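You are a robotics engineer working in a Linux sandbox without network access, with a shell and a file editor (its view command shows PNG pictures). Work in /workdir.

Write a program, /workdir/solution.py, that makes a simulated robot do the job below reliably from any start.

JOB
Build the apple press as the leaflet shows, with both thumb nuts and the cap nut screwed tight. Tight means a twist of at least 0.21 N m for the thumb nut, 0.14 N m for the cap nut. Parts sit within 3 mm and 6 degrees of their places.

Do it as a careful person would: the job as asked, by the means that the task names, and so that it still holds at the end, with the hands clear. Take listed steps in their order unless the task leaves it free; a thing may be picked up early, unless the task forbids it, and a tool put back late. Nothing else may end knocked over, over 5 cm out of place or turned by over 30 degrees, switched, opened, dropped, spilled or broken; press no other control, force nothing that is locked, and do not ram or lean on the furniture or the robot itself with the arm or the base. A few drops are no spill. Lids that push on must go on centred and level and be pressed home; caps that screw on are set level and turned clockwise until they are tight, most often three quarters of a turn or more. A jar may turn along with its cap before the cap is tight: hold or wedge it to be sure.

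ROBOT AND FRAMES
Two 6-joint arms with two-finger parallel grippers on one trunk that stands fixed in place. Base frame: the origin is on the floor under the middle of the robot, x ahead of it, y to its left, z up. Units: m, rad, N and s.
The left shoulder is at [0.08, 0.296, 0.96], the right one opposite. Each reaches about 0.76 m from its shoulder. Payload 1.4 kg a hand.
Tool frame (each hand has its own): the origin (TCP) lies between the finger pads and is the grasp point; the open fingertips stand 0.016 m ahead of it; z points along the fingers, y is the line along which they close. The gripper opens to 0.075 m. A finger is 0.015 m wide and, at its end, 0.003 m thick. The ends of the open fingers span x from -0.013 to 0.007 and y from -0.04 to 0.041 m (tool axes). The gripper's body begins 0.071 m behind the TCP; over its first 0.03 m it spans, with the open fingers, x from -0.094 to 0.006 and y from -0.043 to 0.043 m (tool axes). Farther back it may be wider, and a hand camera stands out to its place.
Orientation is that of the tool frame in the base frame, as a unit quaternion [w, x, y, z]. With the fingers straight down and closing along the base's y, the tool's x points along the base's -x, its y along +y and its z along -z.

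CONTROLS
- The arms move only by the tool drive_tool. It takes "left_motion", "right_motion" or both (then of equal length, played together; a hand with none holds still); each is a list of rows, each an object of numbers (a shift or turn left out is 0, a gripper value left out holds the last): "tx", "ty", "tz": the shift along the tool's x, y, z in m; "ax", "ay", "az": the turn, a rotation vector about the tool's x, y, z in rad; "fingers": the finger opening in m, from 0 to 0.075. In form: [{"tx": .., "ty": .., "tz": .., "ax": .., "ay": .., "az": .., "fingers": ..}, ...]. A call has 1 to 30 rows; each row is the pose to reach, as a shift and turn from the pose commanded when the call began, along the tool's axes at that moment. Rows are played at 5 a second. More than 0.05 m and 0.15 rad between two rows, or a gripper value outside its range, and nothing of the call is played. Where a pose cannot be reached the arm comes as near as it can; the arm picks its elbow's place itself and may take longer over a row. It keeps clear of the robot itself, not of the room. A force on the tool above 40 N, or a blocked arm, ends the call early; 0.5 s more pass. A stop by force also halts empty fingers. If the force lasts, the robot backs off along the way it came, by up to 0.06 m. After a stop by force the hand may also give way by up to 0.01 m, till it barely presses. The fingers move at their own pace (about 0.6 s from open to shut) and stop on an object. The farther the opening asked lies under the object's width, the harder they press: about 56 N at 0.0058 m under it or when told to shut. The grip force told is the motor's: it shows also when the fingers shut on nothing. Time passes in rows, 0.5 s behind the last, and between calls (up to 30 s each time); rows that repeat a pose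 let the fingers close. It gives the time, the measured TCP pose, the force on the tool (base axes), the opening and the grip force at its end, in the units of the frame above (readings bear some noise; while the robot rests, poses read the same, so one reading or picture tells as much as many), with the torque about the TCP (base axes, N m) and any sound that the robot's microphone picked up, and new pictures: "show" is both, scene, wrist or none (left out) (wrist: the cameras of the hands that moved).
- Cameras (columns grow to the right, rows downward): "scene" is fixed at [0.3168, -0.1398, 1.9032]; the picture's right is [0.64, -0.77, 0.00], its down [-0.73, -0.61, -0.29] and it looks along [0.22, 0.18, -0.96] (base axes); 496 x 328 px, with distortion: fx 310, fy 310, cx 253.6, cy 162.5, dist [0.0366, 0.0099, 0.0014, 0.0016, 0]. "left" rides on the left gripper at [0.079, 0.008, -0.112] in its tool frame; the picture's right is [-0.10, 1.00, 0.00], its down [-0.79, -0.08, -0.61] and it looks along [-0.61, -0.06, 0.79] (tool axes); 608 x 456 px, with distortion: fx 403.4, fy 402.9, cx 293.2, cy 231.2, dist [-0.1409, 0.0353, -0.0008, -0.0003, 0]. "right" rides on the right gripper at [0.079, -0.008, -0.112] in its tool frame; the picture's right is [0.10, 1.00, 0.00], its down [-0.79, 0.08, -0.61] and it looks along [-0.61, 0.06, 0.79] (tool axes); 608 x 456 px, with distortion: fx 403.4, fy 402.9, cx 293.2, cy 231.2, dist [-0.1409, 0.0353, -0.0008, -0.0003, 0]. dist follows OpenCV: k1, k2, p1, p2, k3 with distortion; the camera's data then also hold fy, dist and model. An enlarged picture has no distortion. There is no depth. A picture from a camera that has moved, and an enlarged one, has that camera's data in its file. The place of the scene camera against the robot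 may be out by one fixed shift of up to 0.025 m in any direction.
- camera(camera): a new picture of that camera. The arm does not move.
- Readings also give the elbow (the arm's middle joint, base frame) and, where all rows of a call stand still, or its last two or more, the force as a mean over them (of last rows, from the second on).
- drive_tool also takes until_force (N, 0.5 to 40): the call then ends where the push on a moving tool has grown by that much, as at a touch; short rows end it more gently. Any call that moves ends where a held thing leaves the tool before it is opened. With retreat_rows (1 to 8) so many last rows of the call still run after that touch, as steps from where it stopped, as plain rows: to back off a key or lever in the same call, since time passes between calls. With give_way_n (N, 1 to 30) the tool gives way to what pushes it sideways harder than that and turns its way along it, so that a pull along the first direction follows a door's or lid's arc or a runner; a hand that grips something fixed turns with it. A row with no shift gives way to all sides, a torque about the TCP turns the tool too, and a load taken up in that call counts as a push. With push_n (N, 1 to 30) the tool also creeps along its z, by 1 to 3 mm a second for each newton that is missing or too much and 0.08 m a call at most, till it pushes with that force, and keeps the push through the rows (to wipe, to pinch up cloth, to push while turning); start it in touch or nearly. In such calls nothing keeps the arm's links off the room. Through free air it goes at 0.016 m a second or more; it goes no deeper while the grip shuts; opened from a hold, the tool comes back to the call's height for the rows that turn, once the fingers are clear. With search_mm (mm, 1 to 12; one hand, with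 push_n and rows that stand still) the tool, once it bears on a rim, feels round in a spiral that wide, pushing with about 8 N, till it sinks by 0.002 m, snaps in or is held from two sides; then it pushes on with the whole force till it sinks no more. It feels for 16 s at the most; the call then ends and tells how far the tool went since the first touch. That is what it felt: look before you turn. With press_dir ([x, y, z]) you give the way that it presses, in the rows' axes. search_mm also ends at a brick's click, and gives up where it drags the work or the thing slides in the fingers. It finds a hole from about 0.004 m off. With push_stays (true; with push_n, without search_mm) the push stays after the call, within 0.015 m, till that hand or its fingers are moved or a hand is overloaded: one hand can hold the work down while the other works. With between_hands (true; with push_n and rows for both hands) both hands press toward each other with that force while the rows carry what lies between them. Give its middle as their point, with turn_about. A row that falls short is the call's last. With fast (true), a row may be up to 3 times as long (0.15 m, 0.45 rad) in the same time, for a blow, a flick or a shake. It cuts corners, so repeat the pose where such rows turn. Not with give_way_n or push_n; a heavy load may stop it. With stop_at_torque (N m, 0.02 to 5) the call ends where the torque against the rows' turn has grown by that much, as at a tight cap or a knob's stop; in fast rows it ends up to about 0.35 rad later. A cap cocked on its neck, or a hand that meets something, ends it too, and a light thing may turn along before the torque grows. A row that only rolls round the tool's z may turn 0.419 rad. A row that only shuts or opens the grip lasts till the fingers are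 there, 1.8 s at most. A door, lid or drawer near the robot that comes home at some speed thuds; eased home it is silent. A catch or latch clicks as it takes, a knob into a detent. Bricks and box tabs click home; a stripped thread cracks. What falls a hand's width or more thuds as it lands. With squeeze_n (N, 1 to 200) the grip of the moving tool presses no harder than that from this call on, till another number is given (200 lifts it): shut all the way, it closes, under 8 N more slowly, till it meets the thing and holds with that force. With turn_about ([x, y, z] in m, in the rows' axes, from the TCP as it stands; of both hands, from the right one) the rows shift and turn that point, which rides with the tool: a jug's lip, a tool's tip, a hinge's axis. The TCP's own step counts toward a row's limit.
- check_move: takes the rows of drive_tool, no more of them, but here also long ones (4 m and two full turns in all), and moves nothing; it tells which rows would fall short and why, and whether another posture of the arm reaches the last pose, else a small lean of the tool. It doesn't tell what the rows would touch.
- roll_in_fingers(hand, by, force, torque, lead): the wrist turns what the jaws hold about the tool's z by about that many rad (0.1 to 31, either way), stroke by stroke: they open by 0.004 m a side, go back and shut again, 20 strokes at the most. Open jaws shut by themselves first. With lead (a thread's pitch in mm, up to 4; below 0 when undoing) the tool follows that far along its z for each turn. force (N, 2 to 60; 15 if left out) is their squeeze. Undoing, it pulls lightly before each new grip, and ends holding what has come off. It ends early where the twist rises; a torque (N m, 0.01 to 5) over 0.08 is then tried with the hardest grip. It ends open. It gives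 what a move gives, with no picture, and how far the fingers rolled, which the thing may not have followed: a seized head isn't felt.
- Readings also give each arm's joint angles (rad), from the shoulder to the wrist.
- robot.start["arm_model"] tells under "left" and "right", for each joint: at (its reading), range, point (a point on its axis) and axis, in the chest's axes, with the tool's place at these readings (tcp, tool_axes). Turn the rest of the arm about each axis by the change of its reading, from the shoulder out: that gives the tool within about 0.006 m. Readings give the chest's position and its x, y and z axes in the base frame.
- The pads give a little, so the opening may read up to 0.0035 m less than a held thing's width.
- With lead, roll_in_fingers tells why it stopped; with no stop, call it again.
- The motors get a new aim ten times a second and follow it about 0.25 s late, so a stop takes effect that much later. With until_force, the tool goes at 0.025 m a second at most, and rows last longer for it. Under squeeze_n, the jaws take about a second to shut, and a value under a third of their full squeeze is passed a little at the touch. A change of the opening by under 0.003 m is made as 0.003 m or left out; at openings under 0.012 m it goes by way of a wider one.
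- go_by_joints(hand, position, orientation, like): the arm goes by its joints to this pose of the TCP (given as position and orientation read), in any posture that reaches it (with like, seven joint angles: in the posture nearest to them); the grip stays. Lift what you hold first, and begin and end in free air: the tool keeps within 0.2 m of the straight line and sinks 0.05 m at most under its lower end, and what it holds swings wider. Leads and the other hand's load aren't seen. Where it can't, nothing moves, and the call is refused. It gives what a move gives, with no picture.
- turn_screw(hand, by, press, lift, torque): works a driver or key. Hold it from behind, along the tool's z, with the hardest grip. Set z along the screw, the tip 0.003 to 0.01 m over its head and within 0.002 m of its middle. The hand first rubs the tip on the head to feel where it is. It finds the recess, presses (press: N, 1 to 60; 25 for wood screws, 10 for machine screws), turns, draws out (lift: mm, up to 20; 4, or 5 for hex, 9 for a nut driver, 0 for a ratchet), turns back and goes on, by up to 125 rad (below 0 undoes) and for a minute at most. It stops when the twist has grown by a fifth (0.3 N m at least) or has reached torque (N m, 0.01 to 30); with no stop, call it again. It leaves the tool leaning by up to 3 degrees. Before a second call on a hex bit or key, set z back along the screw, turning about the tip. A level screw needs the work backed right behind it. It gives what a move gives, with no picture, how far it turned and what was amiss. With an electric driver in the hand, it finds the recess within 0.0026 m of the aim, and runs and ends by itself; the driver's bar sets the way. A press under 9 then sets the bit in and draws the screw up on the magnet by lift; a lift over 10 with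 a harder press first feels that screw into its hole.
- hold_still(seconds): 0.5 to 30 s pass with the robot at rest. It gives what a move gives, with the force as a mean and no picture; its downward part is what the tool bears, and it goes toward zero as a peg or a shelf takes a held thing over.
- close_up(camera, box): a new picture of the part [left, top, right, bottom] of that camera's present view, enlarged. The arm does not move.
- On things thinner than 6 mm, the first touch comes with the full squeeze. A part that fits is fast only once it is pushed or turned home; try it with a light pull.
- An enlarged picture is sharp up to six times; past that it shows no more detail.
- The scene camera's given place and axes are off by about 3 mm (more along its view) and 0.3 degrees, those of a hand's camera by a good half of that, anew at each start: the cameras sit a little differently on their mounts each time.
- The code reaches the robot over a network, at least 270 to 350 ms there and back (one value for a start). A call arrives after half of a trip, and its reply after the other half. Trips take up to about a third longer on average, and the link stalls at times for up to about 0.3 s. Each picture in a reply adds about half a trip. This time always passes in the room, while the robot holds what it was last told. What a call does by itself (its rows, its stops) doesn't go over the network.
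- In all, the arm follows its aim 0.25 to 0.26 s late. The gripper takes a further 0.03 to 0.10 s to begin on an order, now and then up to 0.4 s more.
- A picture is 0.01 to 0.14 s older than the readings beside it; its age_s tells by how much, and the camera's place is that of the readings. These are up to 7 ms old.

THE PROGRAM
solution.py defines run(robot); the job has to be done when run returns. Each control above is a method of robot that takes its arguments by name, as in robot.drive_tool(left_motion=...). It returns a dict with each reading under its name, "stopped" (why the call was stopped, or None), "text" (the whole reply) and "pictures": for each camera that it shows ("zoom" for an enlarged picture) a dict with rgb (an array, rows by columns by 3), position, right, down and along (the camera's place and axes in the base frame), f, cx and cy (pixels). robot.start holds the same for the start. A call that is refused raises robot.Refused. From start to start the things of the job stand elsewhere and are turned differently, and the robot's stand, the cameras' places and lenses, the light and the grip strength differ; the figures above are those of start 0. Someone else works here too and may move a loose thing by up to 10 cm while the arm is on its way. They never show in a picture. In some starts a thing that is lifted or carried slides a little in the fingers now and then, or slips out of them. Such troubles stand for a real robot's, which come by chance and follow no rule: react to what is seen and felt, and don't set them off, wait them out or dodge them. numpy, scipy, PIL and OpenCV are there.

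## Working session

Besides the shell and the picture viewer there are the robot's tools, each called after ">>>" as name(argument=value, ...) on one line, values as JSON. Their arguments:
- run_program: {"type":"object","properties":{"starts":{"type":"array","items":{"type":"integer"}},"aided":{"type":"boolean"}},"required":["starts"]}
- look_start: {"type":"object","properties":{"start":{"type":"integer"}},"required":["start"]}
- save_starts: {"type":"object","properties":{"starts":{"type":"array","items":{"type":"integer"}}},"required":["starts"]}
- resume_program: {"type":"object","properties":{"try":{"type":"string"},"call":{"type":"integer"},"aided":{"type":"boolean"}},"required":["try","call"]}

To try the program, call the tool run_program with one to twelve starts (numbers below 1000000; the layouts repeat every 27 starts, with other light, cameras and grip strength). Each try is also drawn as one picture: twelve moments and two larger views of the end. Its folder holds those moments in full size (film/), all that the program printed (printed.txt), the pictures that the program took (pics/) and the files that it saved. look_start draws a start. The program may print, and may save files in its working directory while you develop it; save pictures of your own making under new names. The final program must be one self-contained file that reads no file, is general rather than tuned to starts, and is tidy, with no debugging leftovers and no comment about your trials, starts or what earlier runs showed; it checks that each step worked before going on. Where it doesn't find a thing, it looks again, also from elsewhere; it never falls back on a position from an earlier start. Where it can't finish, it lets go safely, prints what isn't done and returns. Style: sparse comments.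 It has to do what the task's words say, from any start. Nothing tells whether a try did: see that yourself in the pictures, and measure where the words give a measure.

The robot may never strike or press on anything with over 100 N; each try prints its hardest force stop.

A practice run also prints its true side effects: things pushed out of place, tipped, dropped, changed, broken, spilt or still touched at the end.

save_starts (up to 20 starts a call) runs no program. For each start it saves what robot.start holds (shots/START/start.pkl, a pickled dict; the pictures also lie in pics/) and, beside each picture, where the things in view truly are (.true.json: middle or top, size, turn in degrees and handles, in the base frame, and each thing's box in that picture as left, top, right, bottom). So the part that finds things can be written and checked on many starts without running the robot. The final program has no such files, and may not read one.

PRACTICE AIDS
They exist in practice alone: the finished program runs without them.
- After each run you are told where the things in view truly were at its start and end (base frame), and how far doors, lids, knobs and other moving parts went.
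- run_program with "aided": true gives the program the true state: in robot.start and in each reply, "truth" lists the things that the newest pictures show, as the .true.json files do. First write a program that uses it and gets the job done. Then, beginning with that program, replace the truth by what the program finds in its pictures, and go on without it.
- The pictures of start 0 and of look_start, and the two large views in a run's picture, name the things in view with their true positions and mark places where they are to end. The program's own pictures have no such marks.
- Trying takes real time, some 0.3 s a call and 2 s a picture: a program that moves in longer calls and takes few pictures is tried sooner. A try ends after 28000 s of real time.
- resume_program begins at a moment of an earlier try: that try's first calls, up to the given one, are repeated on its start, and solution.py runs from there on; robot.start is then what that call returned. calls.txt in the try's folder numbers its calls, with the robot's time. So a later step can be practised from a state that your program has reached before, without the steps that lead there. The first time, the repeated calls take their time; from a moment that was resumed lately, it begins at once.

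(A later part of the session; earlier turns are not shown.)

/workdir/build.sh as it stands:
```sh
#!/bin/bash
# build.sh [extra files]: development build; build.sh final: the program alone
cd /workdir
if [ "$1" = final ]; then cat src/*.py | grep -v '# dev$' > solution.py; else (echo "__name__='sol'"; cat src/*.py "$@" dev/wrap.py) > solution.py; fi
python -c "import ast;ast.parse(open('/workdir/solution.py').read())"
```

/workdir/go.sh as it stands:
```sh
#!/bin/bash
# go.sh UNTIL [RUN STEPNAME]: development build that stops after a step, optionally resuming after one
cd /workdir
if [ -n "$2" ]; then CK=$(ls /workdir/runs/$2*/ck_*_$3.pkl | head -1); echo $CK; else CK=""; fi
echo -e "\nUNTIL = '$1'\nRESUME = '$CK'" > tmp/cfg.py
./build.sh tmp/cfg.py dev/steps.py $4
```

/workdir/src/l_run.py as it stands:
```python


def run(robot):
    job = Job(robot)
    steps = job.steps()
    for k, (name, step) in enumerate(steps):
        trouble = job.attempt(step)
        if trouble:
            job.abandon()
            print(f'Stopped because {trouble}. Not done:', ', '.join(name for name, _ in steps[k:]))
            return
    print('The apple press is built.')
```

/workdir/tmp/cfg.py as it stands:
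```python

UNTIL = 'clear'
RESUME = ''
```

```bash
cd /workdir; cat src/k_job.py src/l_run.py; cat dev/steps.py dev/wrap.py dev/off.py tmp/fe.py
```

```text
# ---------------------------------------------------------------- the job

ASKEW = 15 * DEG
WALLS = {RING: (57.15, 19, 20.8), HOOP: (62.75, 25.2, 2.8)}


class Job:
    def __init__(self, robot):
        self.robot, self.world = robot, World()
        self.world.floor = TABLE + 0.14
        self.left, self.right = (Arm(self.world, robot, side) for side in ('left', 'right'))
        self.eyes = Eyes(self.world, robot)
        self.finder, self.handler = Finder(self.world, self.eyes), Handler(self.world, self.eyes)
        self.stand, self.missing = None, []
        self.progress = 0  # dev

    def every(self, kind):
        return [body for body in self.world.bodies if body.kind is kind]

    def one(self, kind):
        return self.every(kind)[0]

    def find_stand(self):
        scene = self.eyes.scene
        for _ in range(3):
            self.stand = self.finder.discover(self.eyes.shoot(scene), STAND)
            if self.stand:
                return
        raise Setback('the stand is not in sight')

    def calibrate(self, arm):
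        target = self.stand.T[:3, 3] + 0.08 * UP
        for distance, steep, swing, roll in ((0.4, 45, 0, 0), (0.33, 55, 25, -25), (0.33, 35, -20, 30)):
            go_and_see(arm, target, distance, steep, arm.sign * swing, arm.sign * roll)
            self.eyes.look(arm.camera, [self.stand, arm.hand])

    def survey(self, arm, wanted, spots):
        for swing, (x, y) in product((0, 25, -25), spots):
            missing = [kind for kind in dict.fromkeys(wanted) if len(self.every(kind)) < wanted.count(kind)]
            if not missing:
                return
            try:
                go_and_see(arm, np.array([x, y, TABLE]), 0.42, 20 + 70 * (x - 0.42), swing)
            except Setback:
                continue
            view = self.eyes.shoot(arm.camera)
            for body in [self.stand] + self.every(RING):
                self.world.observe(view, body)
            for kind in missing:
                while len(self.every(kind)) < wanted.count(kind) and self.finder.discover(view, kind):
                    pass
        if any(len(self.every(kind)) < wanted.count(kind) for kind in wanted):
            raise Setback('a part is not in sight')

    def look_around(self):
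        if not self.stand:
            self.find_stand()
        if self.right.T[1, 3] > -0.2:
            self.right.park()
        self.calibrate(self.left)
        self.survey(self.left, [FULL_RACK, BEAM], [(0.45, 0.26), (0.68, 0.26), (0.56, 0.36), (0.38, 0.2), (0.74, 0.12)])
        self.left.park()
        self.calibrate(self.right)
        self.survey(self.right, [RING, WHEEL, HOOP, PLATE, NUT, NUT, CAP],
                    [(0.66, -0.32), (0.53, -0.27), (0.41, -0.25), (0.68, -0.46), (0.45, -0.42), (0.45, -0.08),
                     (0.66, -0.18), (0.58, -0.42), (0.35, -0.3)])
        rack, beam = self.one(FULL_RACK), self.one(BEAM)
        rack.kind, rack.shape = RACK, RACK.shape
        for x, y in SLOTS:
            self.finder.add(STAVE, rack, flat(x, y, STAVE.foot), spread(0.9, 0.2, 0.4, 1))
        self.finder.add(REST, None, grounded(beam.T, TABLE), spread(2, 0.3, 0.05, 1))
        self.world.floor = TABLE
        self.edge = min(corners(body)[:, 0].min() for body in self.world.bodies if body is not beam)

    def draw_stand_near(self):
        for _ in range(2):
            plan = plan_haul(self.world, self.stand)
            if plan:
                self.handler.haul(self.stand, 23, *plan)
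                self.eyes.look(plan[0].camera, [self.stand])
                note('stand at', mmdeg(self.stand.T), 'wanted', mmdeg(plan[2][-1]))  # dev

    def view_of(self, point, steep, swing):
        arm = self.left if point[1] > 0.1 else self.right
        arm.other.park()
        go_and_see(arm, point, 0.4, steep, swing)
        view = self.eyes.shoot(arm.camera)
        for mark in [self.stand] + self.every(RACK):
            self.world.observe(view, mark)
        return view

    def relocate(self, body):
        """Seeks a part where it was, where it has been or was going, and round about."""
        finder, places = self.finder, [(body.parent, body.rel)] + body.haunts
        for (swing, reach), (parent, T) in product(((0, 0.14), (30, 0.16), (-30, 0.25)), places):
            point = apply(parent.T @ T, body.shape.centre) if parent else np.r_[T[:2, 3], TABLE + 0.02]
            with suppress(Setback):
                view = self.view_of(point, 40 if parent else 20 + 70 * (point[0] - 0.42), swing)
                if any(finder.recognise(view.camera, body, *place) for place in places if place[0]):
                    return
                if not body.upset and finder.rediscover(view, body, np.repeat(point[:2], 2) + [-reach, reach] * 2):
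                    return
                if body.mass and finder.rummage(view, body, point[:2], reach):
                    view = self.view_of(apply(body.T, body.shape.centre), 40, swing + (-45 if swing > 0 else 45))
                    if self.eyes.look(view.camera, [body], corners(body), 30)[0].good:
                        note('  found', body.name, mmdeg(body.T), round(tilt_of(body.T) / DEG), 'low', round((corners(body)[:, 2].min() - TABLE) / MM, 1))  # dev
                        body.nominal = body.rel
                        return
        raise Setback(f'the {body.name} is lost')

    def recover(self):
        for arm in self.world.arms:
            self.handler.empty(arm)
        for arm in self.world.arms:
            arm.park()
        while self.missing:
            body = self.missing[-1]
            self.relocate(body)
            body.tried, body.upset = [], bool(body.mass)
            self.world.bodies.append(self.missing.pop())

    def abandon(self):
        """Gets the hands empty and clear after the job has failed."""
        for arm in self.world.arms:
            for spot in [None] + (self.free_spots(arm.held, [arm]) if arm.held else []):
                try:
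                    self.handler.lay_down(arm, spot) if spot else self.handler.empty(arm)
                    arm.park()
                    break
                except (Setback, self.robot.Refused):
                    if not arm.held:
                        break

    def attempt(self, step):
        """Does a step, clearing up after each setback; gives the last one if it cannot be done."""
        trouble = None
        for _ in range(8):
            try:
                if trouble:
                    self.recover()
                return step()
            except (Setback, self.robot.Refused, np.linalg.LinAlgError,
                    Exception,  # dev
                    ) as setback:
                if not isinstance(setback, Setback): traceback.print_exc(file=sys.stdout)  # dev
                trouble = setback
                tell('SETBACK', trouble, traceback.extract_tb(trouble.__traceback__)[-2].name)  # dev
                if isinstance(trouble, Lost) and trouble.body not in self.missing:
                    self.world.bodies.remove(trouble.body)
                    self.missing.append(trouble.body)
        return trouble

    def staffed(self, task):
        """Gives the task to the arm that does it better; a part that neither can fit is first put where one can."""
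        arm, body, grips = task.arm, task.bodies[0], task.grips
        askew = tilt_of(body.T) > ASKEW
        if askew and body.kind.foot:
            task.grips = grips + all_round(grips, body)
        if not task.feasible(8):
            cost, task.arm = task.cost, arm.other
            if not task.feasible(min(cost - 1, 10)):
                task.arm, task.cost = arm, cost
        if not body.parent and (task.cost > 12 or len(body.tried) > 1):
            if askew or body.kind is STAVE:
                self.set_up(body, grips)
            elif body.kind is not BEAM:
                self.hand_over(task, body)
        return task

    def fit(self, task):
        self.handler.fit(self.staffed(task))

    def screw(self, task):
        if not task.bodies[0].parent:
            _, grip, seat = self.staffed(task).plan()
            Screwing(self.handler, task, grip).catch(seat)
        grip = task.turning_grip()
        Screwing(self.handler, task, grip).drive()

    def fit_ring(self):
        self.fit(Task(self.right, self.every(RING), wall_grips(*WALLS[RING]), self.stand, eight(39.8), [21.4], 13,
                      marks=[self.stand], leeway=(1.8, 2, 3)))

    def fit_stave(self):
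        ring, staves = self.one(RING), self.every(STAVE)
        pockets = [P @ flat(57.15 * MM) for P in eight(0)]
        pockets = [P for P in pockets if all(stave.seat is None or norm((P - stave.seat)[:2, 3]) > 0.02 for stave in staves)]
        pockets.sort(key=lambda P: -norm(((ring.T @ P)[:3, 3] - self.left.linkage.foot)[:2]))
        staves = [stave for stave in staves if stave.seat is None]
        strays = [stave for stave in staves if stave.parent is not self.one(RACK)]
        fallen = any(tilt_of(stave.T) > ASKEW for stave in strays)
        seats = [P @ flat(yaw=yaw) for P in pockets[:8 if fallen else 1] for yaw in (0, np.pi)]
        self.fit(StaveTask(self.left, strays[:1] or staves, stave_grips(), ring, seats, [19.8], force=6,
                           marks=[self.stand, ring]))

    def fit_hoop(self):
        ring = self.one(RING)
        self.fit(Task(self.right, self.every(HOOP), wall_grips(*WALLS[HOOP]), ring, eight(94.5), [15.5], 1, force=1.5,
                      marks=[self.stand, ring] + self.every(STAVE), leeway=(1, 1.5, 2), centred=True,
                      play=spread(1.3, 0.5, 0.4, 1)))

    def fit_plate(self):
        seats = [flat(z=61.2 * MM, yaw=k * np.pi / 12) for k in range(24)]
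        self.fit(Task(self.right, self.every(PLATE), round_grips(63.5, 27, 9), self.stand, seats, [102], 1, force=1,
                      marks=[self.stand, self.one(HOOP)], leeway=(0.95, 2, 8), centred=True,
                      play=spread(1.3, 0.4, 0.2, 1)))

    def fit_beam(self):
        self.fit(Task(self.left, self.every(BEAM), round_grips(34, 15.8, 9), self.stand, eight(185)[::4], [27], force=8,
                      marks=[self.stand, self.one(HOOP)], leeway=(1, 1.5, 0.5), hover=19))

    def fit_nut(self, arm):
        stud = max((flat(x, 0, 203 * MM) for x in (-98.5 * MM, 98.5 * MM)), key=lambda T: arm.sign * (self.stand.T @ T)[1, 3])
        nuts = [nut for nut in self.every(NUT) if nut.seat is None]
        nut = max(nuts, key=lambda nut: bool(nut.parent) + norm(nut.T[:3, 3] - arm.other.linkage.foot))
        self.screw(ScrewTask(arm, [nut], round_grips(13, 29.5, 9), self.stand, [stud], [9], thread=1.5, torque=0.21,
                             marks=[self.stand, self.one(BEAM)]))

    def wheel_task(self, seats):
        beam = self.one(BEAM)
        return Task(self.right, self.every(WHEEL), round_grips(12.5, 32, 5, 4, np.pi / 4), beam, seats, [21.2, 11],
                    force=4, marks=[self.stand, beam], leeway=(0.7, 2, 2.5), play=spread(0.5, 0.7, 0.7, 4))

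    def fit_wheel(self):
        self.fit(self.wheel_task(eight(50)[::2]))

    def fit_cap(self):
        """The wheel has play on its square, and is set straight again if the work on the cap has turned it."""
        beam, wheel = self.one(BEAM), self.one(WHEEL)
        for _ in range(3):
            self.screw(ScrewTask(self.right, self.every(CAP), round_grips(13.5, 26.5, 9), beam, [flat(z=64 * MM)], [7.2],
                                 thread=1.25, torque=0.14, marks=[self.stand, beam, wheel]))
            task = self.wheel_task([wheel.seat])
            misfit = self.handler.misfit(task, wheel, wheel.seat)
            (tell if misfit > 0.7 else note)('  wheel', mmdeg(inv(wheel.seat) @ wheel.rel))  # dev
            if misfit < 1:
                return
            self.handler.straighten(self.staffed(task))

    def hand_over(self, task, body):
        """Sets a part down where the task's arm can take it, or drags it nearer if it cannot be lifted."""
        home = body.rel
        for arm, limit in product((task.arm.other, task.arm), (9, 14)):
            carry = Task(arm, [body], task.grips, None, [home], [16], force=1, play=spread(2.5, 0.3, 0.05, 0.01))
            for x, y in self.free_spots(body, [arm, task.arm]) if carry.feasible() else ():
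                body.rel = flat(x, y, TABLE, yaw_of(home))
                carry.seats, fine = [body.rel @ flat(yaw=k * np.pi / 12) for k in range(24)], task.feasible(9)
                body.rel = home
                if fine and carry.feasible(limit):
                    self.handler.carry(carry)
                    return self.handler.confirm(arm, body)
        if task.feasible():
            return None
        arm = min(self.world.arms, key=lambda arm: norm(home[:3, 3] - arm.linkage.foot))
        plan = plan_drag(arm, body, far_grips(*WALLS[body.kind]) if body.kind in WALLS else task.grips)
        if not plan:
            raise Setback(f'the {body.name} is out of reach')
        self.handler.haul(body, 1.5, *plan)
        raise Lost(body)

    def set_up(self, body, grips):
        """Stands a fallen stave in the rack if it can, or tips a part toward upright on a free spot."""
        rack, arms, ways = self.one(RACK), self.world.arms, []
        if body.kind is STAVE:
            taken = [stave.rel[:2, 3] for stave in self.every(STAVE) if stave.parent is rack]
            slots = [flat(*slot, STAVE.foot, yaw) for slot in SLOTS for yaw in (0, np.pi)
                     if all(norm(slot - other) > 0.02 for other in taken)]
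            ways = [Task(arm, [body], all_round(grips, body), rack, slots, [STAVE.sunk / MM], force=2, marks=[rack],
                         play=LOOSE) for arm in arms]
            grips = [Grip((0, 0, z), k * np.pi / 2, 0, (34.8, 14)[k % 2], 5) for k in range(4) for z in (12, 35, 60, 85)]
        if not any([way.feasible() for way in ways]):
            ways = [TipTask(arm, [body], all_round(grips, body), None, self.free_spots(body, [arm], 0.09)[:9:4], [16],
                            force=1, play=spread(3, 3, 5, 5)) for arm in arms]
        ways = [way for way in ways if way.feasible()]
        note('set up', body.name, [(way.arm.side, round(way.cost, 1)) for way in ways])  # dev
        if ways:
            self.handler.carry(min(ways, key=lambda way: way.cost))
            body.upset = True
            raise Lost(body)

    def free_spots(self, body, arms, ample=0.04):
        """Clear places on the table, the handiest for these arms first."""
        radius = norm((corners(body) - apply(body.T, body.shape.centre))[:, :2]).max()

        def room(spot):
            P = np.array([[*spot, TABLE + z] for z in (0.01, 0.04, 0.08)])
            return min(other.shape.distance(apply(inv(other.T), P), np.zeros(3), 0.2) for other in self.world.bodies
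                       if other is not body) - radius

        spots = product(np.arange(self.edge + radius, 0.6, 0.02), np.arange(-0.4, 0.31, 0.02))
        spots = [(max(norm(spot - arm.linkage.foot[:2]) for arm in arms) - 4 * min(room(spot), ample), spot)
< truncated lines 294-328 >
... ()): continue
        note('STEP', name)
        trouble = job.attempt(step)
        if trouble:
            tell('GAVE UP', name, trouble); job.abandon(); break
        job.progress += 1
        checkpoint(job, name)
        if name == UNTIL:
            break
    tell('END', name, f'real {time.time() - T0:.0f}')


def upgrade(job):
    for arm in job.world.arms:
        arm.__dict__.setdefault('extra', np.zeros((2, 6))); arm.__dict__.setdefault('shut', False)
    job.__dict__.setdefault('edge', 0.37); job.__dict__.setdefault('missing', [])
    for b in job.world.bodies:
        b.__dict__.setdefault('seat', b.rel if b.parent and b.parent.kind is not RACK else None); b.__dict__.setdefault('haunts', []); b.__dict__.setdefault('tried', []); b.__dict__.setdefault('upset', False); b.__dict__.setdefault('nominal', b.rel); b.__dict__.setdefault('mouths', [b.kind.sunk])
    return job


# ---- development only
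import pickle, time, sys, types, traceback
np.set_printoptions(precision=3, suppress=True, linewidth=170)
_m = types.ModuleType('sol'); _m.__dict__.update(globals()); sys.modules['sol'] = _m
LOG = []; T0 = time.time()
class Recorder:
    def __init__(self, robot):
        self.__dict__.update(robot=robot, start=robot.start, Refused=robot.Refused, n=0, t=0, truth={})
        LOG.append(('start', {}, self.pack(robot.start), 0))
    def pack(self, r):
        return {k: (v if k != 'pictures' else {c: {a: (b if a != 'rgb' else cv2.imencode('.png', b, [16, 1])[1]) for a, b in p.items()} for c, p in v.items()}) for k, v in r.items()}
    def __getattr__(self, name):
        def call(**kw):
            t = time.time()
            try: r = getattr(self.robot, name)(**kw)
            except self.Refused as e:
                self.n += 1; LOG.append((name, kw, {'refused': str(e)}, 0)); print('REFUSED', name, e); raise
            self.n += 1; self.t = r.get('time_s', self.t)
            LOG.append((name, kw, self.pack(r), time.time() - t))
            extra = [l for l in r['text'].split('\n') if not l.startswith(('left_', 'right_', 'time_s', 'chest', 'truth', 'left joints', 'right joints', 'stops so far'))] if name not in ('camera', 'close_up') else []
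            if r.get('stopped') or extra: note(f'  {name}:', r.get('stopped'), '|'.join(extra)[:300])
            return r
        return call
    def __reduce__(self): return (_same_robot, ())
def _same_robot(): return _m.ROBOT
_m._same_robot = _same_robot; _m.Recorder = Recorder
NOTES = sys.stdout if 'Fake' in sys.modules['__main__'].__dict__ or 'glob' in sys.modules['__main__'].__dict__ else open('notes.txt', 'w')
def note(*a): print(f'[{_m.ROBOT.n}] {_m.ROBOT.t:.0f}s', *a, flush=True, file=sys.stdout if NOTES.name != 'notes.txt' else NOTES)
def tell(*a): note(*a); print(f'[{_m.ROBOT.n}] {_m.ROBOT.t:.0f}s', *a, flush=True)
def mmdeg(T): return np.round(log(T) / np.r_[[MM] * 3, [DEG] * 3], 1).tolist()
def checkpoint(obj, name):
    pickle.dump(obj, open(f'ck_{_m.ROBOT.n:04d}_{name}.pkl', 'wb'))
_NAMED = {k: v for k, v in globals().items() if isinstance(v, Kind)}
def _named(k): return _NAMED[k]
def _shape(k): return hand(k * MM) if isinstance(k, int) else _NAMED[k].shape
_m._named, _m._shape = _named, _shape
Kind.__reduce__ = lambda self: (_named, ([k for k, v in _NAMED.items() if v is self][0],))
Shape.__reduce__ = lambda self: (_shape, (([k for k, v in _NAMED.items() if v.shape is self] + [k for k, v in HANDS.items() if v is self])[0],))
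MOVES = []
_follow = Arm.follow
def follow(self, path, *a, **k):
    q0 = self.angles.copy(); r = _follow(self, path, *a, **k)
    MOVES.append(dict(n=_m.ROBOT.n, side=self.side, q0=q0, path=np.array(path), cmd=self.command.copy(), q=self.q.copy(), ang=self.angles, drive=self.drive.copy(), fr=self.friction.copy(), bias=self.bias.copy(), held=self.held and self.held.name, free=k.get('lead') is None, miss=log(inv(self.place(path[-1])) @ self.T), dp=self.T[:3, 3] - self.place(path[-1])[:3, 3]))
    return r
Arm.follow = follow
_observe = World.observe
HOOK = None; SEEN = []
def observe(self, view, body, *a, **k):
    t = time.process_time(); m = _observe(self, view, body, *a, **k)
    if m.count >= 12: note(f'  see {view.camera.name} f{view.f[0]:.0f} {body.name}: n={m.count} q={m.quality:.2f} s={m.surprise:.1f}', 'ok' if m.good else 'BAD', mmdeg(inv(m.prior) @ m.T), f'{time.process_time() - t:.2f}s')
    a = view.camera.parent
    SEEN.append(dict(n=_m.ROBOT.n, cam=view.camera.name, body=body.name, id=body.states.start, good=m.good, q=m.quality, s=m.surprise, count=m.count, T=m.T, prior=m.prior, S=m.S, info=m.information,
                     camT=view.camera.T.copy(), all=[(b.kind, b.T.copy(), b is body) for b in self.bodies], hands=[(x.hand.shape, x.T.copy()) for x in self.arms],
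                     joints=a and a.q.copy(), play=a and a.play.copy(), drive=a and a.drive.copy(), held=a and a.held and a.held.name))
    if HOOK: HOOK(self, view, body, m)
    return m
World.observe = observe
_run = run
def run(robot):
    _m.ROBOT = Recorder(robot)
    try:
        _run(_m.ROBOT)
    finally:
        if type(robot).__name__ != 'Fake': pickle.dump((LOG, MOVES), open('log.pkl', 'wb')); pickle.dump(SEEN, open('seen.pkl', 'wb'))
# offline helpers: exec this after building
import glob, os, json, sys
__name__ = 'sol'
exec(compile(open('/workdir/solution.py').read(), '/workdir/solution.py', 'exec'))
def rundir(run): return sorted(glob.glob(f'/workdir/runs/{run}*'))[0]
def unpack(r):
    r = dict(r)
    if 'pictures' in r: r['pictures'] = {c: {**p, 'rgb': cv2.imdecode(p['rgb'], 1)} for c, p in r['pictures'].items()}
    return r
class Done(BaseException): pass
class Fake:
    fake = True
    class Refused(Exception): pass
    def __init__(self, run, stop=10**9):
        self.L, self.M = pickle.load(open(rundir(run) + '/log.pkl', 'rb')); self.start = unpack(self.L[0][2]); self.i = 0; self.stop = stop
    def __getattr__(self, name):
        def call(**kw):
            self.i += 1
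            if self.i >= len(self.L) or self.i > self.stop: raise Done()
            n, _, r, _ = self.L[self.i]
            if (n in ('camera', 'close_up')) != (name in ('camera', 'close_up')): print('DIVERGED at', self.i, n, name); raise Done()
            if 'refused' in r: raise self.Refused(r['refused'])
            r = unpack(r)
            if r.get('pictures'): p = list(r['pictures'].values())[0]; r['pictures'] = {k: p for k in ('zoom', 'left', 'right', 'scene')}
            return r
        return call
def replay(run_, stop=10**9):
    try: run(Fake(run_, stop))
    except Done: pass
def canvas(view, sc=1.0, gam=0.7):
    im = (255 * (view.rgb[:, :, ::-1] / 255.) ** gam).astype(np.uint8)
    return cv2.resize(im, None, fx=sc, fy=sc, interpolation=cv2.INTER_CUBIC if sc >= 1 else cv2.INTER_AREA)
def draw(im, m, sc=1.0, col=(0, 255, 0), T=None):
    if not hasattr(m, 'P'): return im
    for u in m.view.pixels(apply(m.T if T is None else T, m.P)): cv2.circle(im, tuple(np.round(((u + .5) * sc - .5) * 16).astype(int)), 11, col, -1, cv2.LINE_AA, 4)
    return im
def sheet(I, cols, name='tmp/s.png'):
    H = max(i.shape[0] for i in I); W = max(i.shape[1] for i in I)
    I = [cv2.copyMakeBorder(i, 0, H - i.shape[0], 0, W - i.shape[1], 0) for i in I]
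    while len(I) % cols: I.append(I[0] * 0)
    cv2.imwrite('/workdir/' + name, np.vstack([np.hstack(I[i:i + cols]) for i in range(0, len(I), cols)]))
def truth_of(s):
    T = {}
    for c in ('scene', 'left', 'right'):
        for t in json.load(open(f'/workdir/shots/{s % 27}/pics/000_{c}.true.json'))['things']: T.setdefault(t['name'], set()).add((*t['centre'], t['yaw']))
    return T
class Shot:
    def __init__(self, s): self.start = pickle.load(open(f'/workdir/shots/{s}/start.pkl', 'rb'))
import inspect, io, contextlib
def views_of(run_):
    """replays a run; gives {call: (view, camera pose, hand shape, hand pose)} and the world"""
    V = {}; W = []; old = Eyes.shoot
    def shoot(self, camera, *a, **k):
        v = old(self, camera, *a, **k); W[:] = [self.world]
        arm = camera.parent; v.T = camera.T.copy(); v.hand = [(arm.hand.shape, arm.T.copy())] if arm else []; V[_m.ROBOT.n] = v
        return v
    Eyes.shoot = shoot
    global HOOK
    def HOOK(w, v, b, m): v.T = v.camera.T.copy()
    with contextlib.redirect_stdout(io.StringIO()): replay(run_)
    Eyes.shoot = old
    return V, W[0]
def seen_points(v, sh, T, others=(), px=5):
    eye = inv(T)[:3, 3]; P, D, _ = sh.outline(eye, px * norm(eye - sh.centre) / v.f[0]); C = apply(T, P); uv = v.pixels(C)
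    ok = v.inside(uv) & (C[:, 2] > 0.02); i = np.flatnonzero(ok); ok[i] = ~sh.hides(P[i], eye)
    for o, To in list(v.hand) + list(others):
        To = inv(To) @ v.T; i = np.flatnonzero(ok); ok[i] = ~o.hides(apply(To, C[i]), To[:3, 3], 0.3 * MM)
    t = v.pixels(apply(T, P + 1e-4 * D)) - uv; t /= norm(t)[:, None] + 1e-12
    return P, uv, np.c_[t[:, 1], -t[:, 0]], ok
def fit_dims(make, views, B, free, par={}, sched=(10, 7, 5, 3, 2, 1.5, 1.2), others=(), body_sd=(5, .3, .05, 3), view_sd=(0.7, 0.1), wp=0.2):
    par = {**{k: p.default for k, p in inspect.signature(make).parameters.items()}, **par}; p0 = dict(par); nf = len(free); nv = len(views)
    X = np.zeros(6 + 6 * nv); Lw = np.r_[np.full(nf, wp), 1 / np.diag(spread(*body_sd)), np.tile(1 / np.diag(spread(view_sd[0], view_sd[0], view_sd[1], view_sd[1])), nv)] * 8
    def Tof(X, m): return exp(X[6 + 6 * m:12 + 6 * m]) @ inv(views[m].T) @ B @ exp(X[:6])
    div = Shape._divide
    for sig in sched:
        sh = make(**par); shs = [make(**{**par, k: par[k] + 0.02}) for k in free]; Js = []; pos = []; st = []
        for m, v in enumerate(views):
            T = Tof(X, m); rec = []
            def d1(l, s): rec.append(div(l, s)); return rec[-1]
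            Shape._divide = staticmethod(d1); P, uv, n, ok = seen_points(v, sh, T, others); J = np.zeros((len(P), nf + len(X))); eye = inv(T)[:3, 3]
            for k, s2 in enumerate(shs):
                it = iter(rec); Shape._divide = staticmethod(lambda l, s: next(it)); P2 = s2.outline(eye, 5 * norm(eye - sh.centre) / v.f[0])[0]
                if len(P2) == len(P): J[:, k] = ((v.pixels(apply(T, P2)) - uv) * n).sum(1) / 0.02
            Shape._divide = staticmethod(div)
            for k in list(range(6)) + list(range(6 + 6 * m, 12 + 6 * m)):
                X2 = X.copy(); X2[k] += 1e-5; J[:, nf + k] = ((v.pixels(apply(Tof(X2, m), P)) - uv) * n).sum(1) / 1e-5
            a, b = v.peaks(uv[ok], n[ok], 31); Js.append(J[ok]); pos.append(a); st.append(b)
        J = np.vstack(Js); pos = np.vstack(pos); a = np.vstack(st); x = np.zeros(J.shape[1]); off = np.r_[[par[k] - p0[k] for k in free], X]
        for it in range(8):
            w = a * np.exp(-.5 * ((pos - (J @ x)[:, None]) / sig) ** 2); Wt = w.sum(1); r = (w * pos).sum(1) / (Wt + 1e-9); Wt = Wt / (Wt + .15) / sig ** 2
            H = (J.T * Wt) @ J + np.diag(Lw); x = np.linalg.solve(H, (J.T * Wt) @ r - Lw * off)
        for k, key in enumerate(free): par[key] += x[k]
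        X += x[nf:]
    sd = np.sqrt(np.diag(np.linalg.inv(H)) * 8)
    print(' '.join(f'{k}={par[k]:.2f}({sd[i]:.2f})' for i, k in enumerate(free)), 'inl', round(float((Wt * sig ** 2).mean()), 2), 'body', mmdeg(exp(X[:6])))
    return par, [Tof(X, m) for m in range(nv)], B @ exp(X[:6])
def overlay(v, sh, T, sc=1.0, others=(), im=None, col=(0, 255, 0)):
    im = canvas(v, sc) if im is None else im; P, uv, n, ok = seen_points(v, sh, T, others, 5 / sc)
    for u in uv[ok]: cv2.circle(im, tuple(np.round(((u + .5) * sc - .5) * 16).astype(int)), 11, col, -1, cv2.LINE_AA, 4)
    return im
import sys; args = sys.argv[1:]; sys.argv = sys.argv[:1]
exec(open('/workdir/tmp/dry3.py').read())
kind = {'stave': STAVE, 'beam': BEAM, 'nut': NUT, 'plate': PLATE, 'cap': CAP}[args[0]]
rng = np.random.default_rng(int(args[2]))
runs = sorted(glob.glob('/workdir/runs/03[89]_start*'))
class Stop(BaseException): pass
for trial in range(int(args[1])):
    step = {'stave': rng.choice(['ring'] + [f'stave{k}' for k in range(1, 8)]), 'beam': 'plate', 'nut': 'beam', 'plate': 'hoop', 'cap': 'wheel'}[args[0]]
    d = rng.choice(runs)
    if not glob.glob(d + f'/ck_*_{step}.pkl'): continue
    job = dry(d + f'/ck_*_{step}.pkl')
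    body = [b for b in job.every(kind) if b.seat is None][0]
    if kind is NUT: body = max(job.every(NUT), key=lambda nut: norm(nut.T[:3, 3] - job.left.linkage.foot))
    a, b = body.T[:2, 3], job.stand.T[:2, 3]
    for _ in range(500):
        spot = a + rng.random() * (b - a) + rng.normal(size=2) * 0.06
        R = body.shape.toppled(from_quaternion(rng.normal(size=4)))
        if tilt_of(R) < 0.5 or (kind in (PLATE, STAVE, BEAM) and tilt_of(R) > 2.5): continue
        T = body.shape.lying(R, spot); P = apply(T, body.shape.skin(7 * MM)); P = np.vstack([P, P + 0.03 * UP, P + 0.06 * UP])
        if min(o.shape.distance(apply(inv(o.T), P), np.zeros(len(P)), 0.01) for o in job.world.bodies if o is not body) > 3 * MM and spot[0] > 0.38: break
    body.put(None, T, spread(1, 1, 1, 1))
    if kind is NUT: [job.world.bodies.remove(b) for b in job.every(NUT) if b is not body]
    out = []
    def fit(self, task):
        b, g, s = task.plan(); out.append(f'direct {task.arm.side} c{task.cost:.0f} g{g.pitch / DEG:.0f} w{g.width / MM:.0f}'); raise Stop()
    def carry(self, task):
        b, g, s = task.plan(); out.append(f'{"rack" if task.parent else "carry"} {task.arm.side} c{task.cost:.0f} g{g.pitch / DEG:.0f} w{g.width / MM:.0f} {s[:2, 3].round(2)} t{tilt_of(s) / DEG:.0f};')
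        if task.parent: raise Stop()
        b.put(None, b.shape.lying(b.shape.toppled(s[:3, :3]), apply(s, b.shape.centre)[:2]), spread(1, 1, 1, 1)); raise Lost(b)
    def catch(self, seat): out.append('screw'); raise Stop()
    Handler.fit, Handler.carry, Screwing.catch = fit, carry, catch
    t = time.process_time()
    with contextlib.redirect_stdout(io.StringIO()):
        for k in range(5):
            try: job.steps()[job.progress][1]()
            except Stop: break
            except Lost: pass
            except Setback as e: out.append('FAIL ' + str(e)); break
    gap = min(o.shape.distance(apply(inv(o.T), P), np.zeros(len(P)), 0.1) for o in job.world.bodies if o is not body)
    if 'FAIL' in out[0] and len(args) > 3:
        grips = all_round({STAVE: stave_grips(), NUT: round_grips(13, 29.5, 9), BEAM: round_grips(34, 15.8, 9), PLATE: round_grips(63.5, 27, 9)}[kind], body)
        for arm in job.world.arms:
            ok = [g for g in grips if strain(arm, body.T @ g.T, STANDOFF) < np.inf]
            free = [g for g in ok if crowding(arm, body.T @ g.T, STANDOFF, g.opening, body) < np.inf]
            out.append(f'| {arm.side} {len(grips)} {len(ok)} {len(free)} {sorted({round(g.pitch / DEG) for g in free})}')
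    print(d[-11:], step, f'gap {gap * 1000:.0f}', spot.round(2), 'tilt', round(tilt_of(T) / DEG), 'top dir', round(np.arctan2(T[1, 2], T[0, 2]) / DEG), 'up', np.abs(T[2, :3]).argmax(), *out, f'{time.process_time() - t:.0f}s', flush=True)
```

```bash
cd /workdir; tail -n 20 src/k_job.py; cat src/l_run.py; head -30 dev/steps.py; cat tmp/dry3.py; cat dev/ed.py
```

```text
        def room(spot):
            P = np.array([[*spot, TABLE + z] for z in (0.01, 0.04, 0.08)])
            return min(other.shape.distance(apply(inv(other.T), P), np.zeros(3), 0.2) for other in self.world.bodies
                       if other is not body) - radius

        spots = product(np.arange(self.edge + radius, 0.6, 0.02), np.arange(-0.4, 0.31, 0.02))
        spots = [(max(norm(spot - arm.linkage.foot[:2]) for arm in arms) - 4 * min(room(spot), ample), spot)
                 for spot in spots if room(spot) > 0.012]
        return [spot for _, spot in sorted(spots)[:12]]

    def steps(self):
        return ([('look', self.look_around), ('stand', self.draw_stand_near), ('ring', self.fit_ring)]
                + [(f'stave{k + 1}', self.fit_stave) for k in range(8)]
                + [('hoop', self.fit_hoop), ('plate', self.fit_plate), ('beam', self.fit_beam),
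                   ('nut1', lambda: self.fit_nut(self.right)), ('nut2', lambda: self.fit_nut(self.left)),
                   ('wheel', self.fit_wheel), ('cap', self.fit_cap), ('clear', self.recover)])


def eight(z):
    return [flat(z=z * MM, yaw=k * np.pi / 4) for k in range(8)]


def run(robot):
    job = Job(robot)
    steps = job.steps()
    for k, (name, step) in enumerate(steps):
        trouble = job.attempt(step)
        if trouble:
            job.abandon()
            print(f'Stopped because {trouble}. Not done:', ', '.join(name for name, _ in steps[k:]))
            return
    print('The apple press is built.')


def run(robot):
    if 'arm_model' in robot.start and robot.start.get('time_s', 1) < 0.5:
        job = Job(robot)
    else:
        job = upgrade(pickle.load(open(RESUME, 'rb')))
        robot.n = int(RESUME.split('ck_')[1][:4])
    for name, step in job.steps()[job.progress:]:
        if name in globals().get('SKIP', ()): continue
        note('STEP', name)
        trouble = job.attempt(step)
        if trouble:
            tell('GAVE UP', name, trouble); job.abandon(); break
        job.progress += 1
        checkpoint(job, name)
        if name == UNTIL:
            break
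    tell('END', name, f'real {time.time() - T0:.0f}')


def upgrade(job):
    for arm in job.world.arms:
        arm.__dict__.setdefault('extra', np.zeros((2, 6))); arm.__dict__.setdefault('shut', False)
    job.__dict__.setdefault('edge', 0.37); job.__dict__.setdefault('missing', [])
    for b in job.world.bodies:
        b.__dict__.setdefault('seat', b.rel if b.parent and b.parent.kind is not RACK else None); b.__dict__.setdefault('haunts', []); b.__dict__.setdefault('tried', []); b.__dict__.setdefault('upset', False); b.__dict__.setdefault('nominal', b.rel); b.__dict__.setdefault('mouths', [b.kind.sunk])
    return job
exec(open('/workdir/dev/off.py').read())
# dry run on an ideal robot from a checkpoint
class Ideal:
    class Refused(Exception): pass
    start = {}
    def reply(self):
        r = {'stopped': None, 'text': '', 'time_s': 0}
        for a in self.job.world.arms:
            T = moved(a.linkage.forward(self.q[a.side])[0], a.linkage.foot)
            r.update({a.side + '_position': T[:3, 3], a.side + '_orientation': to_quaternion(T[:3, :3]), a.side + '_grip_width': self.w[a.side], a.side + '_grasp_force': 0, a.side + '_contact_force': [0, 0, 0], a.side + '_mean force': [0, 0, 0], a.side + '_wrist_torque': [0, 0, 0]})
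        return r
    def drive_tool(self, **kw):
        for a in self.job.world.arms:
            rows = kw.get(a.side + '_motion')
            if rows:
                T0 = a.linkage.forward(a.command)[0]
                for row in rows:
                    c = a.linkage.inverse(T0 @ exp(np.array([row[k] for k in ('tx', 'ty', 'tz', 'ax', 'ay', 'az')])))[0]
                    q = self.q[a.side]; d = a.drag(q, 0); c = c - d * a.bias - a.load(q); d = d * a.friction
                    self.q[a.side] = np.clip(q, c - d, c + d)
                    if 'fingers' in row: self.w[a.side] = row['fingers'] or self.job.last_width
        return self.reply()
    def go_by_joints(self, **kw): return self.reply()
    def hold_still(self, **kw): return self.reply()
    def camera(self, **kw): return {'text': ''}
def dry(ck):
    rb = Ideal(); _m.ROBOT = Recorder(rb); job = rb.job = pickle.load(open(glob.glob(ck)[0], 'rb'))
    upgrade(job)
    rb.q = {a.side: a.q.copy() for a in job.world.arms}; rb.w = {a.side: a.width for a in job.world.arms}
    Screwing.tighten = lambda self: None
    osw = Handler.swing
    Handler.swing = lambda self, task, *a: min(osw(self, task, *a), task.entry if isinstance(task, ScrewTask) else 9)
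    class M: good = True; quality = 0.9; count = 100; surprise = 0; share = 1
    class V:
        def __init__(s, c): s.camera = c
    Eyes.shoot = lambda self, c, *a, **k: V(c)
    World.observe = lambda self, *a, **k: M
    oc = Handler.close
    def close(self, arm, grip, *a, **k): job.last_width = grip.width - MM; return oc(self, arm, grip, *a, **k)
    Handler.close = close
    return job
if sys.argv[1:]:
    job = dry(f'/workdir/runs/{sys.argv[1]}*/ck_*_{sys.argv[2]}.pkl')
    for name, step in job.steps()[job.progress:][:int(sys.argv[3])]:
        t = time.process_time(); note('STEP', name); step(); print('cpu', time.process_time() - t)
def edit(p,*pairs):
    p='/workdir/'+p; s=open(p).read()
    for a,b in pairs:
        assert s.count(a)==1,(p,s.count(a),a)
        s=s.replace(a,b)
    open(p,'w').write(s)
```

View /workdir/start0/pics/000_scene.png

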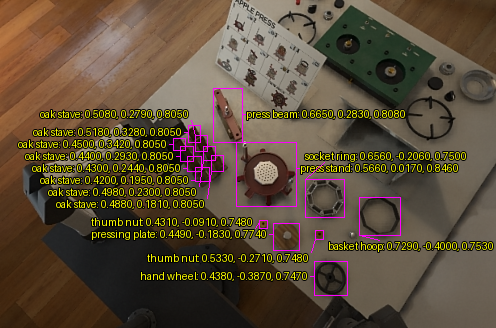

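```bash
cd /workdir; ./go.sh clear; cd tmp/w1; (timeout 500 python ../fe.py stave 16 1 v > ../fe1.txt 2>&1 &) ; timeout 250 python ../fe.py plate 5 1 v > ../fe2.txt 2>&1; timeout 250 python ../fe.py beam 5 1 v > ../fe3.txt 2>&1; sleep 5; cat ../fe1.txt ../fe2.txt ../fe3.txt
```

```text
039_start76 stave6 gap 21 [0.38 0.29] tilt 90 top dir 83 up 0 direct left c4 g70 w35 2s
038_start39 ring gap 5 [0.58 0.23] tilt 90 top dir 62 up 0 FAIL no grip for the stave | left 180 84 0 [] | right 180 0 0 [] 8s
039_start57 stave1 gap 5 [0.39 0.08] tilt 90 top dir -60 up 1 carry right c3 g-80 w14 [ 0.59 -0.35] t90; direct right c2 g55 w14 18s
039_start57 ring gap 36 [0.44 0.46] tilt 90 top dir 129 up 0 direct left c4 g78 w35 4s
039_start55 stave6 gap 13 [0.44 0.11] tilt 90 top dir -8 up 0 carry right c6 g115 w35 [ 0.43 -0.34] t90; direct right c5 g85 w35 11s
038_start40 stave2 gap 35 [0.61 0.12] tilt 90 top dir 147 up 0 FAIL no grip for the stave | left 180 36 0 [] | right 180 0 0 [] 5s
039_start76 hoop gap 12 [ 0.5  -0.15] tilt 122 top dir 46 up 1 FAIL no grip for the plate | left 174 0 0 [] | right 174 48 9 [160, 168, 175] 4s
038_start52 hoop gap 7 [ 0.45 -0.26] tilt 122 top dir 155 up 1 carry right c8 g-72 w27 [ 0.43 -0.2 ] t38; direct right c0 g32 w27 7s
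038_start50 hoop gap 36 [ 0.42 -0.18] tilt 122 top dir 84 up 1 FAIL no grip for the plate | left 174 24 9 [-102, -95, -88] | right 174 128 63 [-155, -148, -140, -132, -125, -117, -110, 130, 138, 145, 152, 160, 168, 175] 9s
038_start51 hoop gap 25 [ 0.4  -0.17] tilt 122 top dir 93 up 0 carry right c12 g115 w27 [ 0.57 -0.23] t65; carry right c11 g108 w27 [ 0.57 -0.22] t58; carry right c11 g108 w27 [ 0.57 -0.22] t58; carry right c11 g108 w27 [ 0.57 -0.22] t58; carry right c11 g108 w27 [ 0.57 -0.22] t58; 21s
039_start76 plate gap 8 [0.67 0.17] tilt 71 top dir -31 up 1 FAIL no grip for the beam | left 90 9 9 [108, 115, 123] | right 90 0 0 [] 2s
039_start69 plate gap 8 [0.61 0.16] tilt 71 top dir -111 up 1 direct left c6 g70 w16 1s
```

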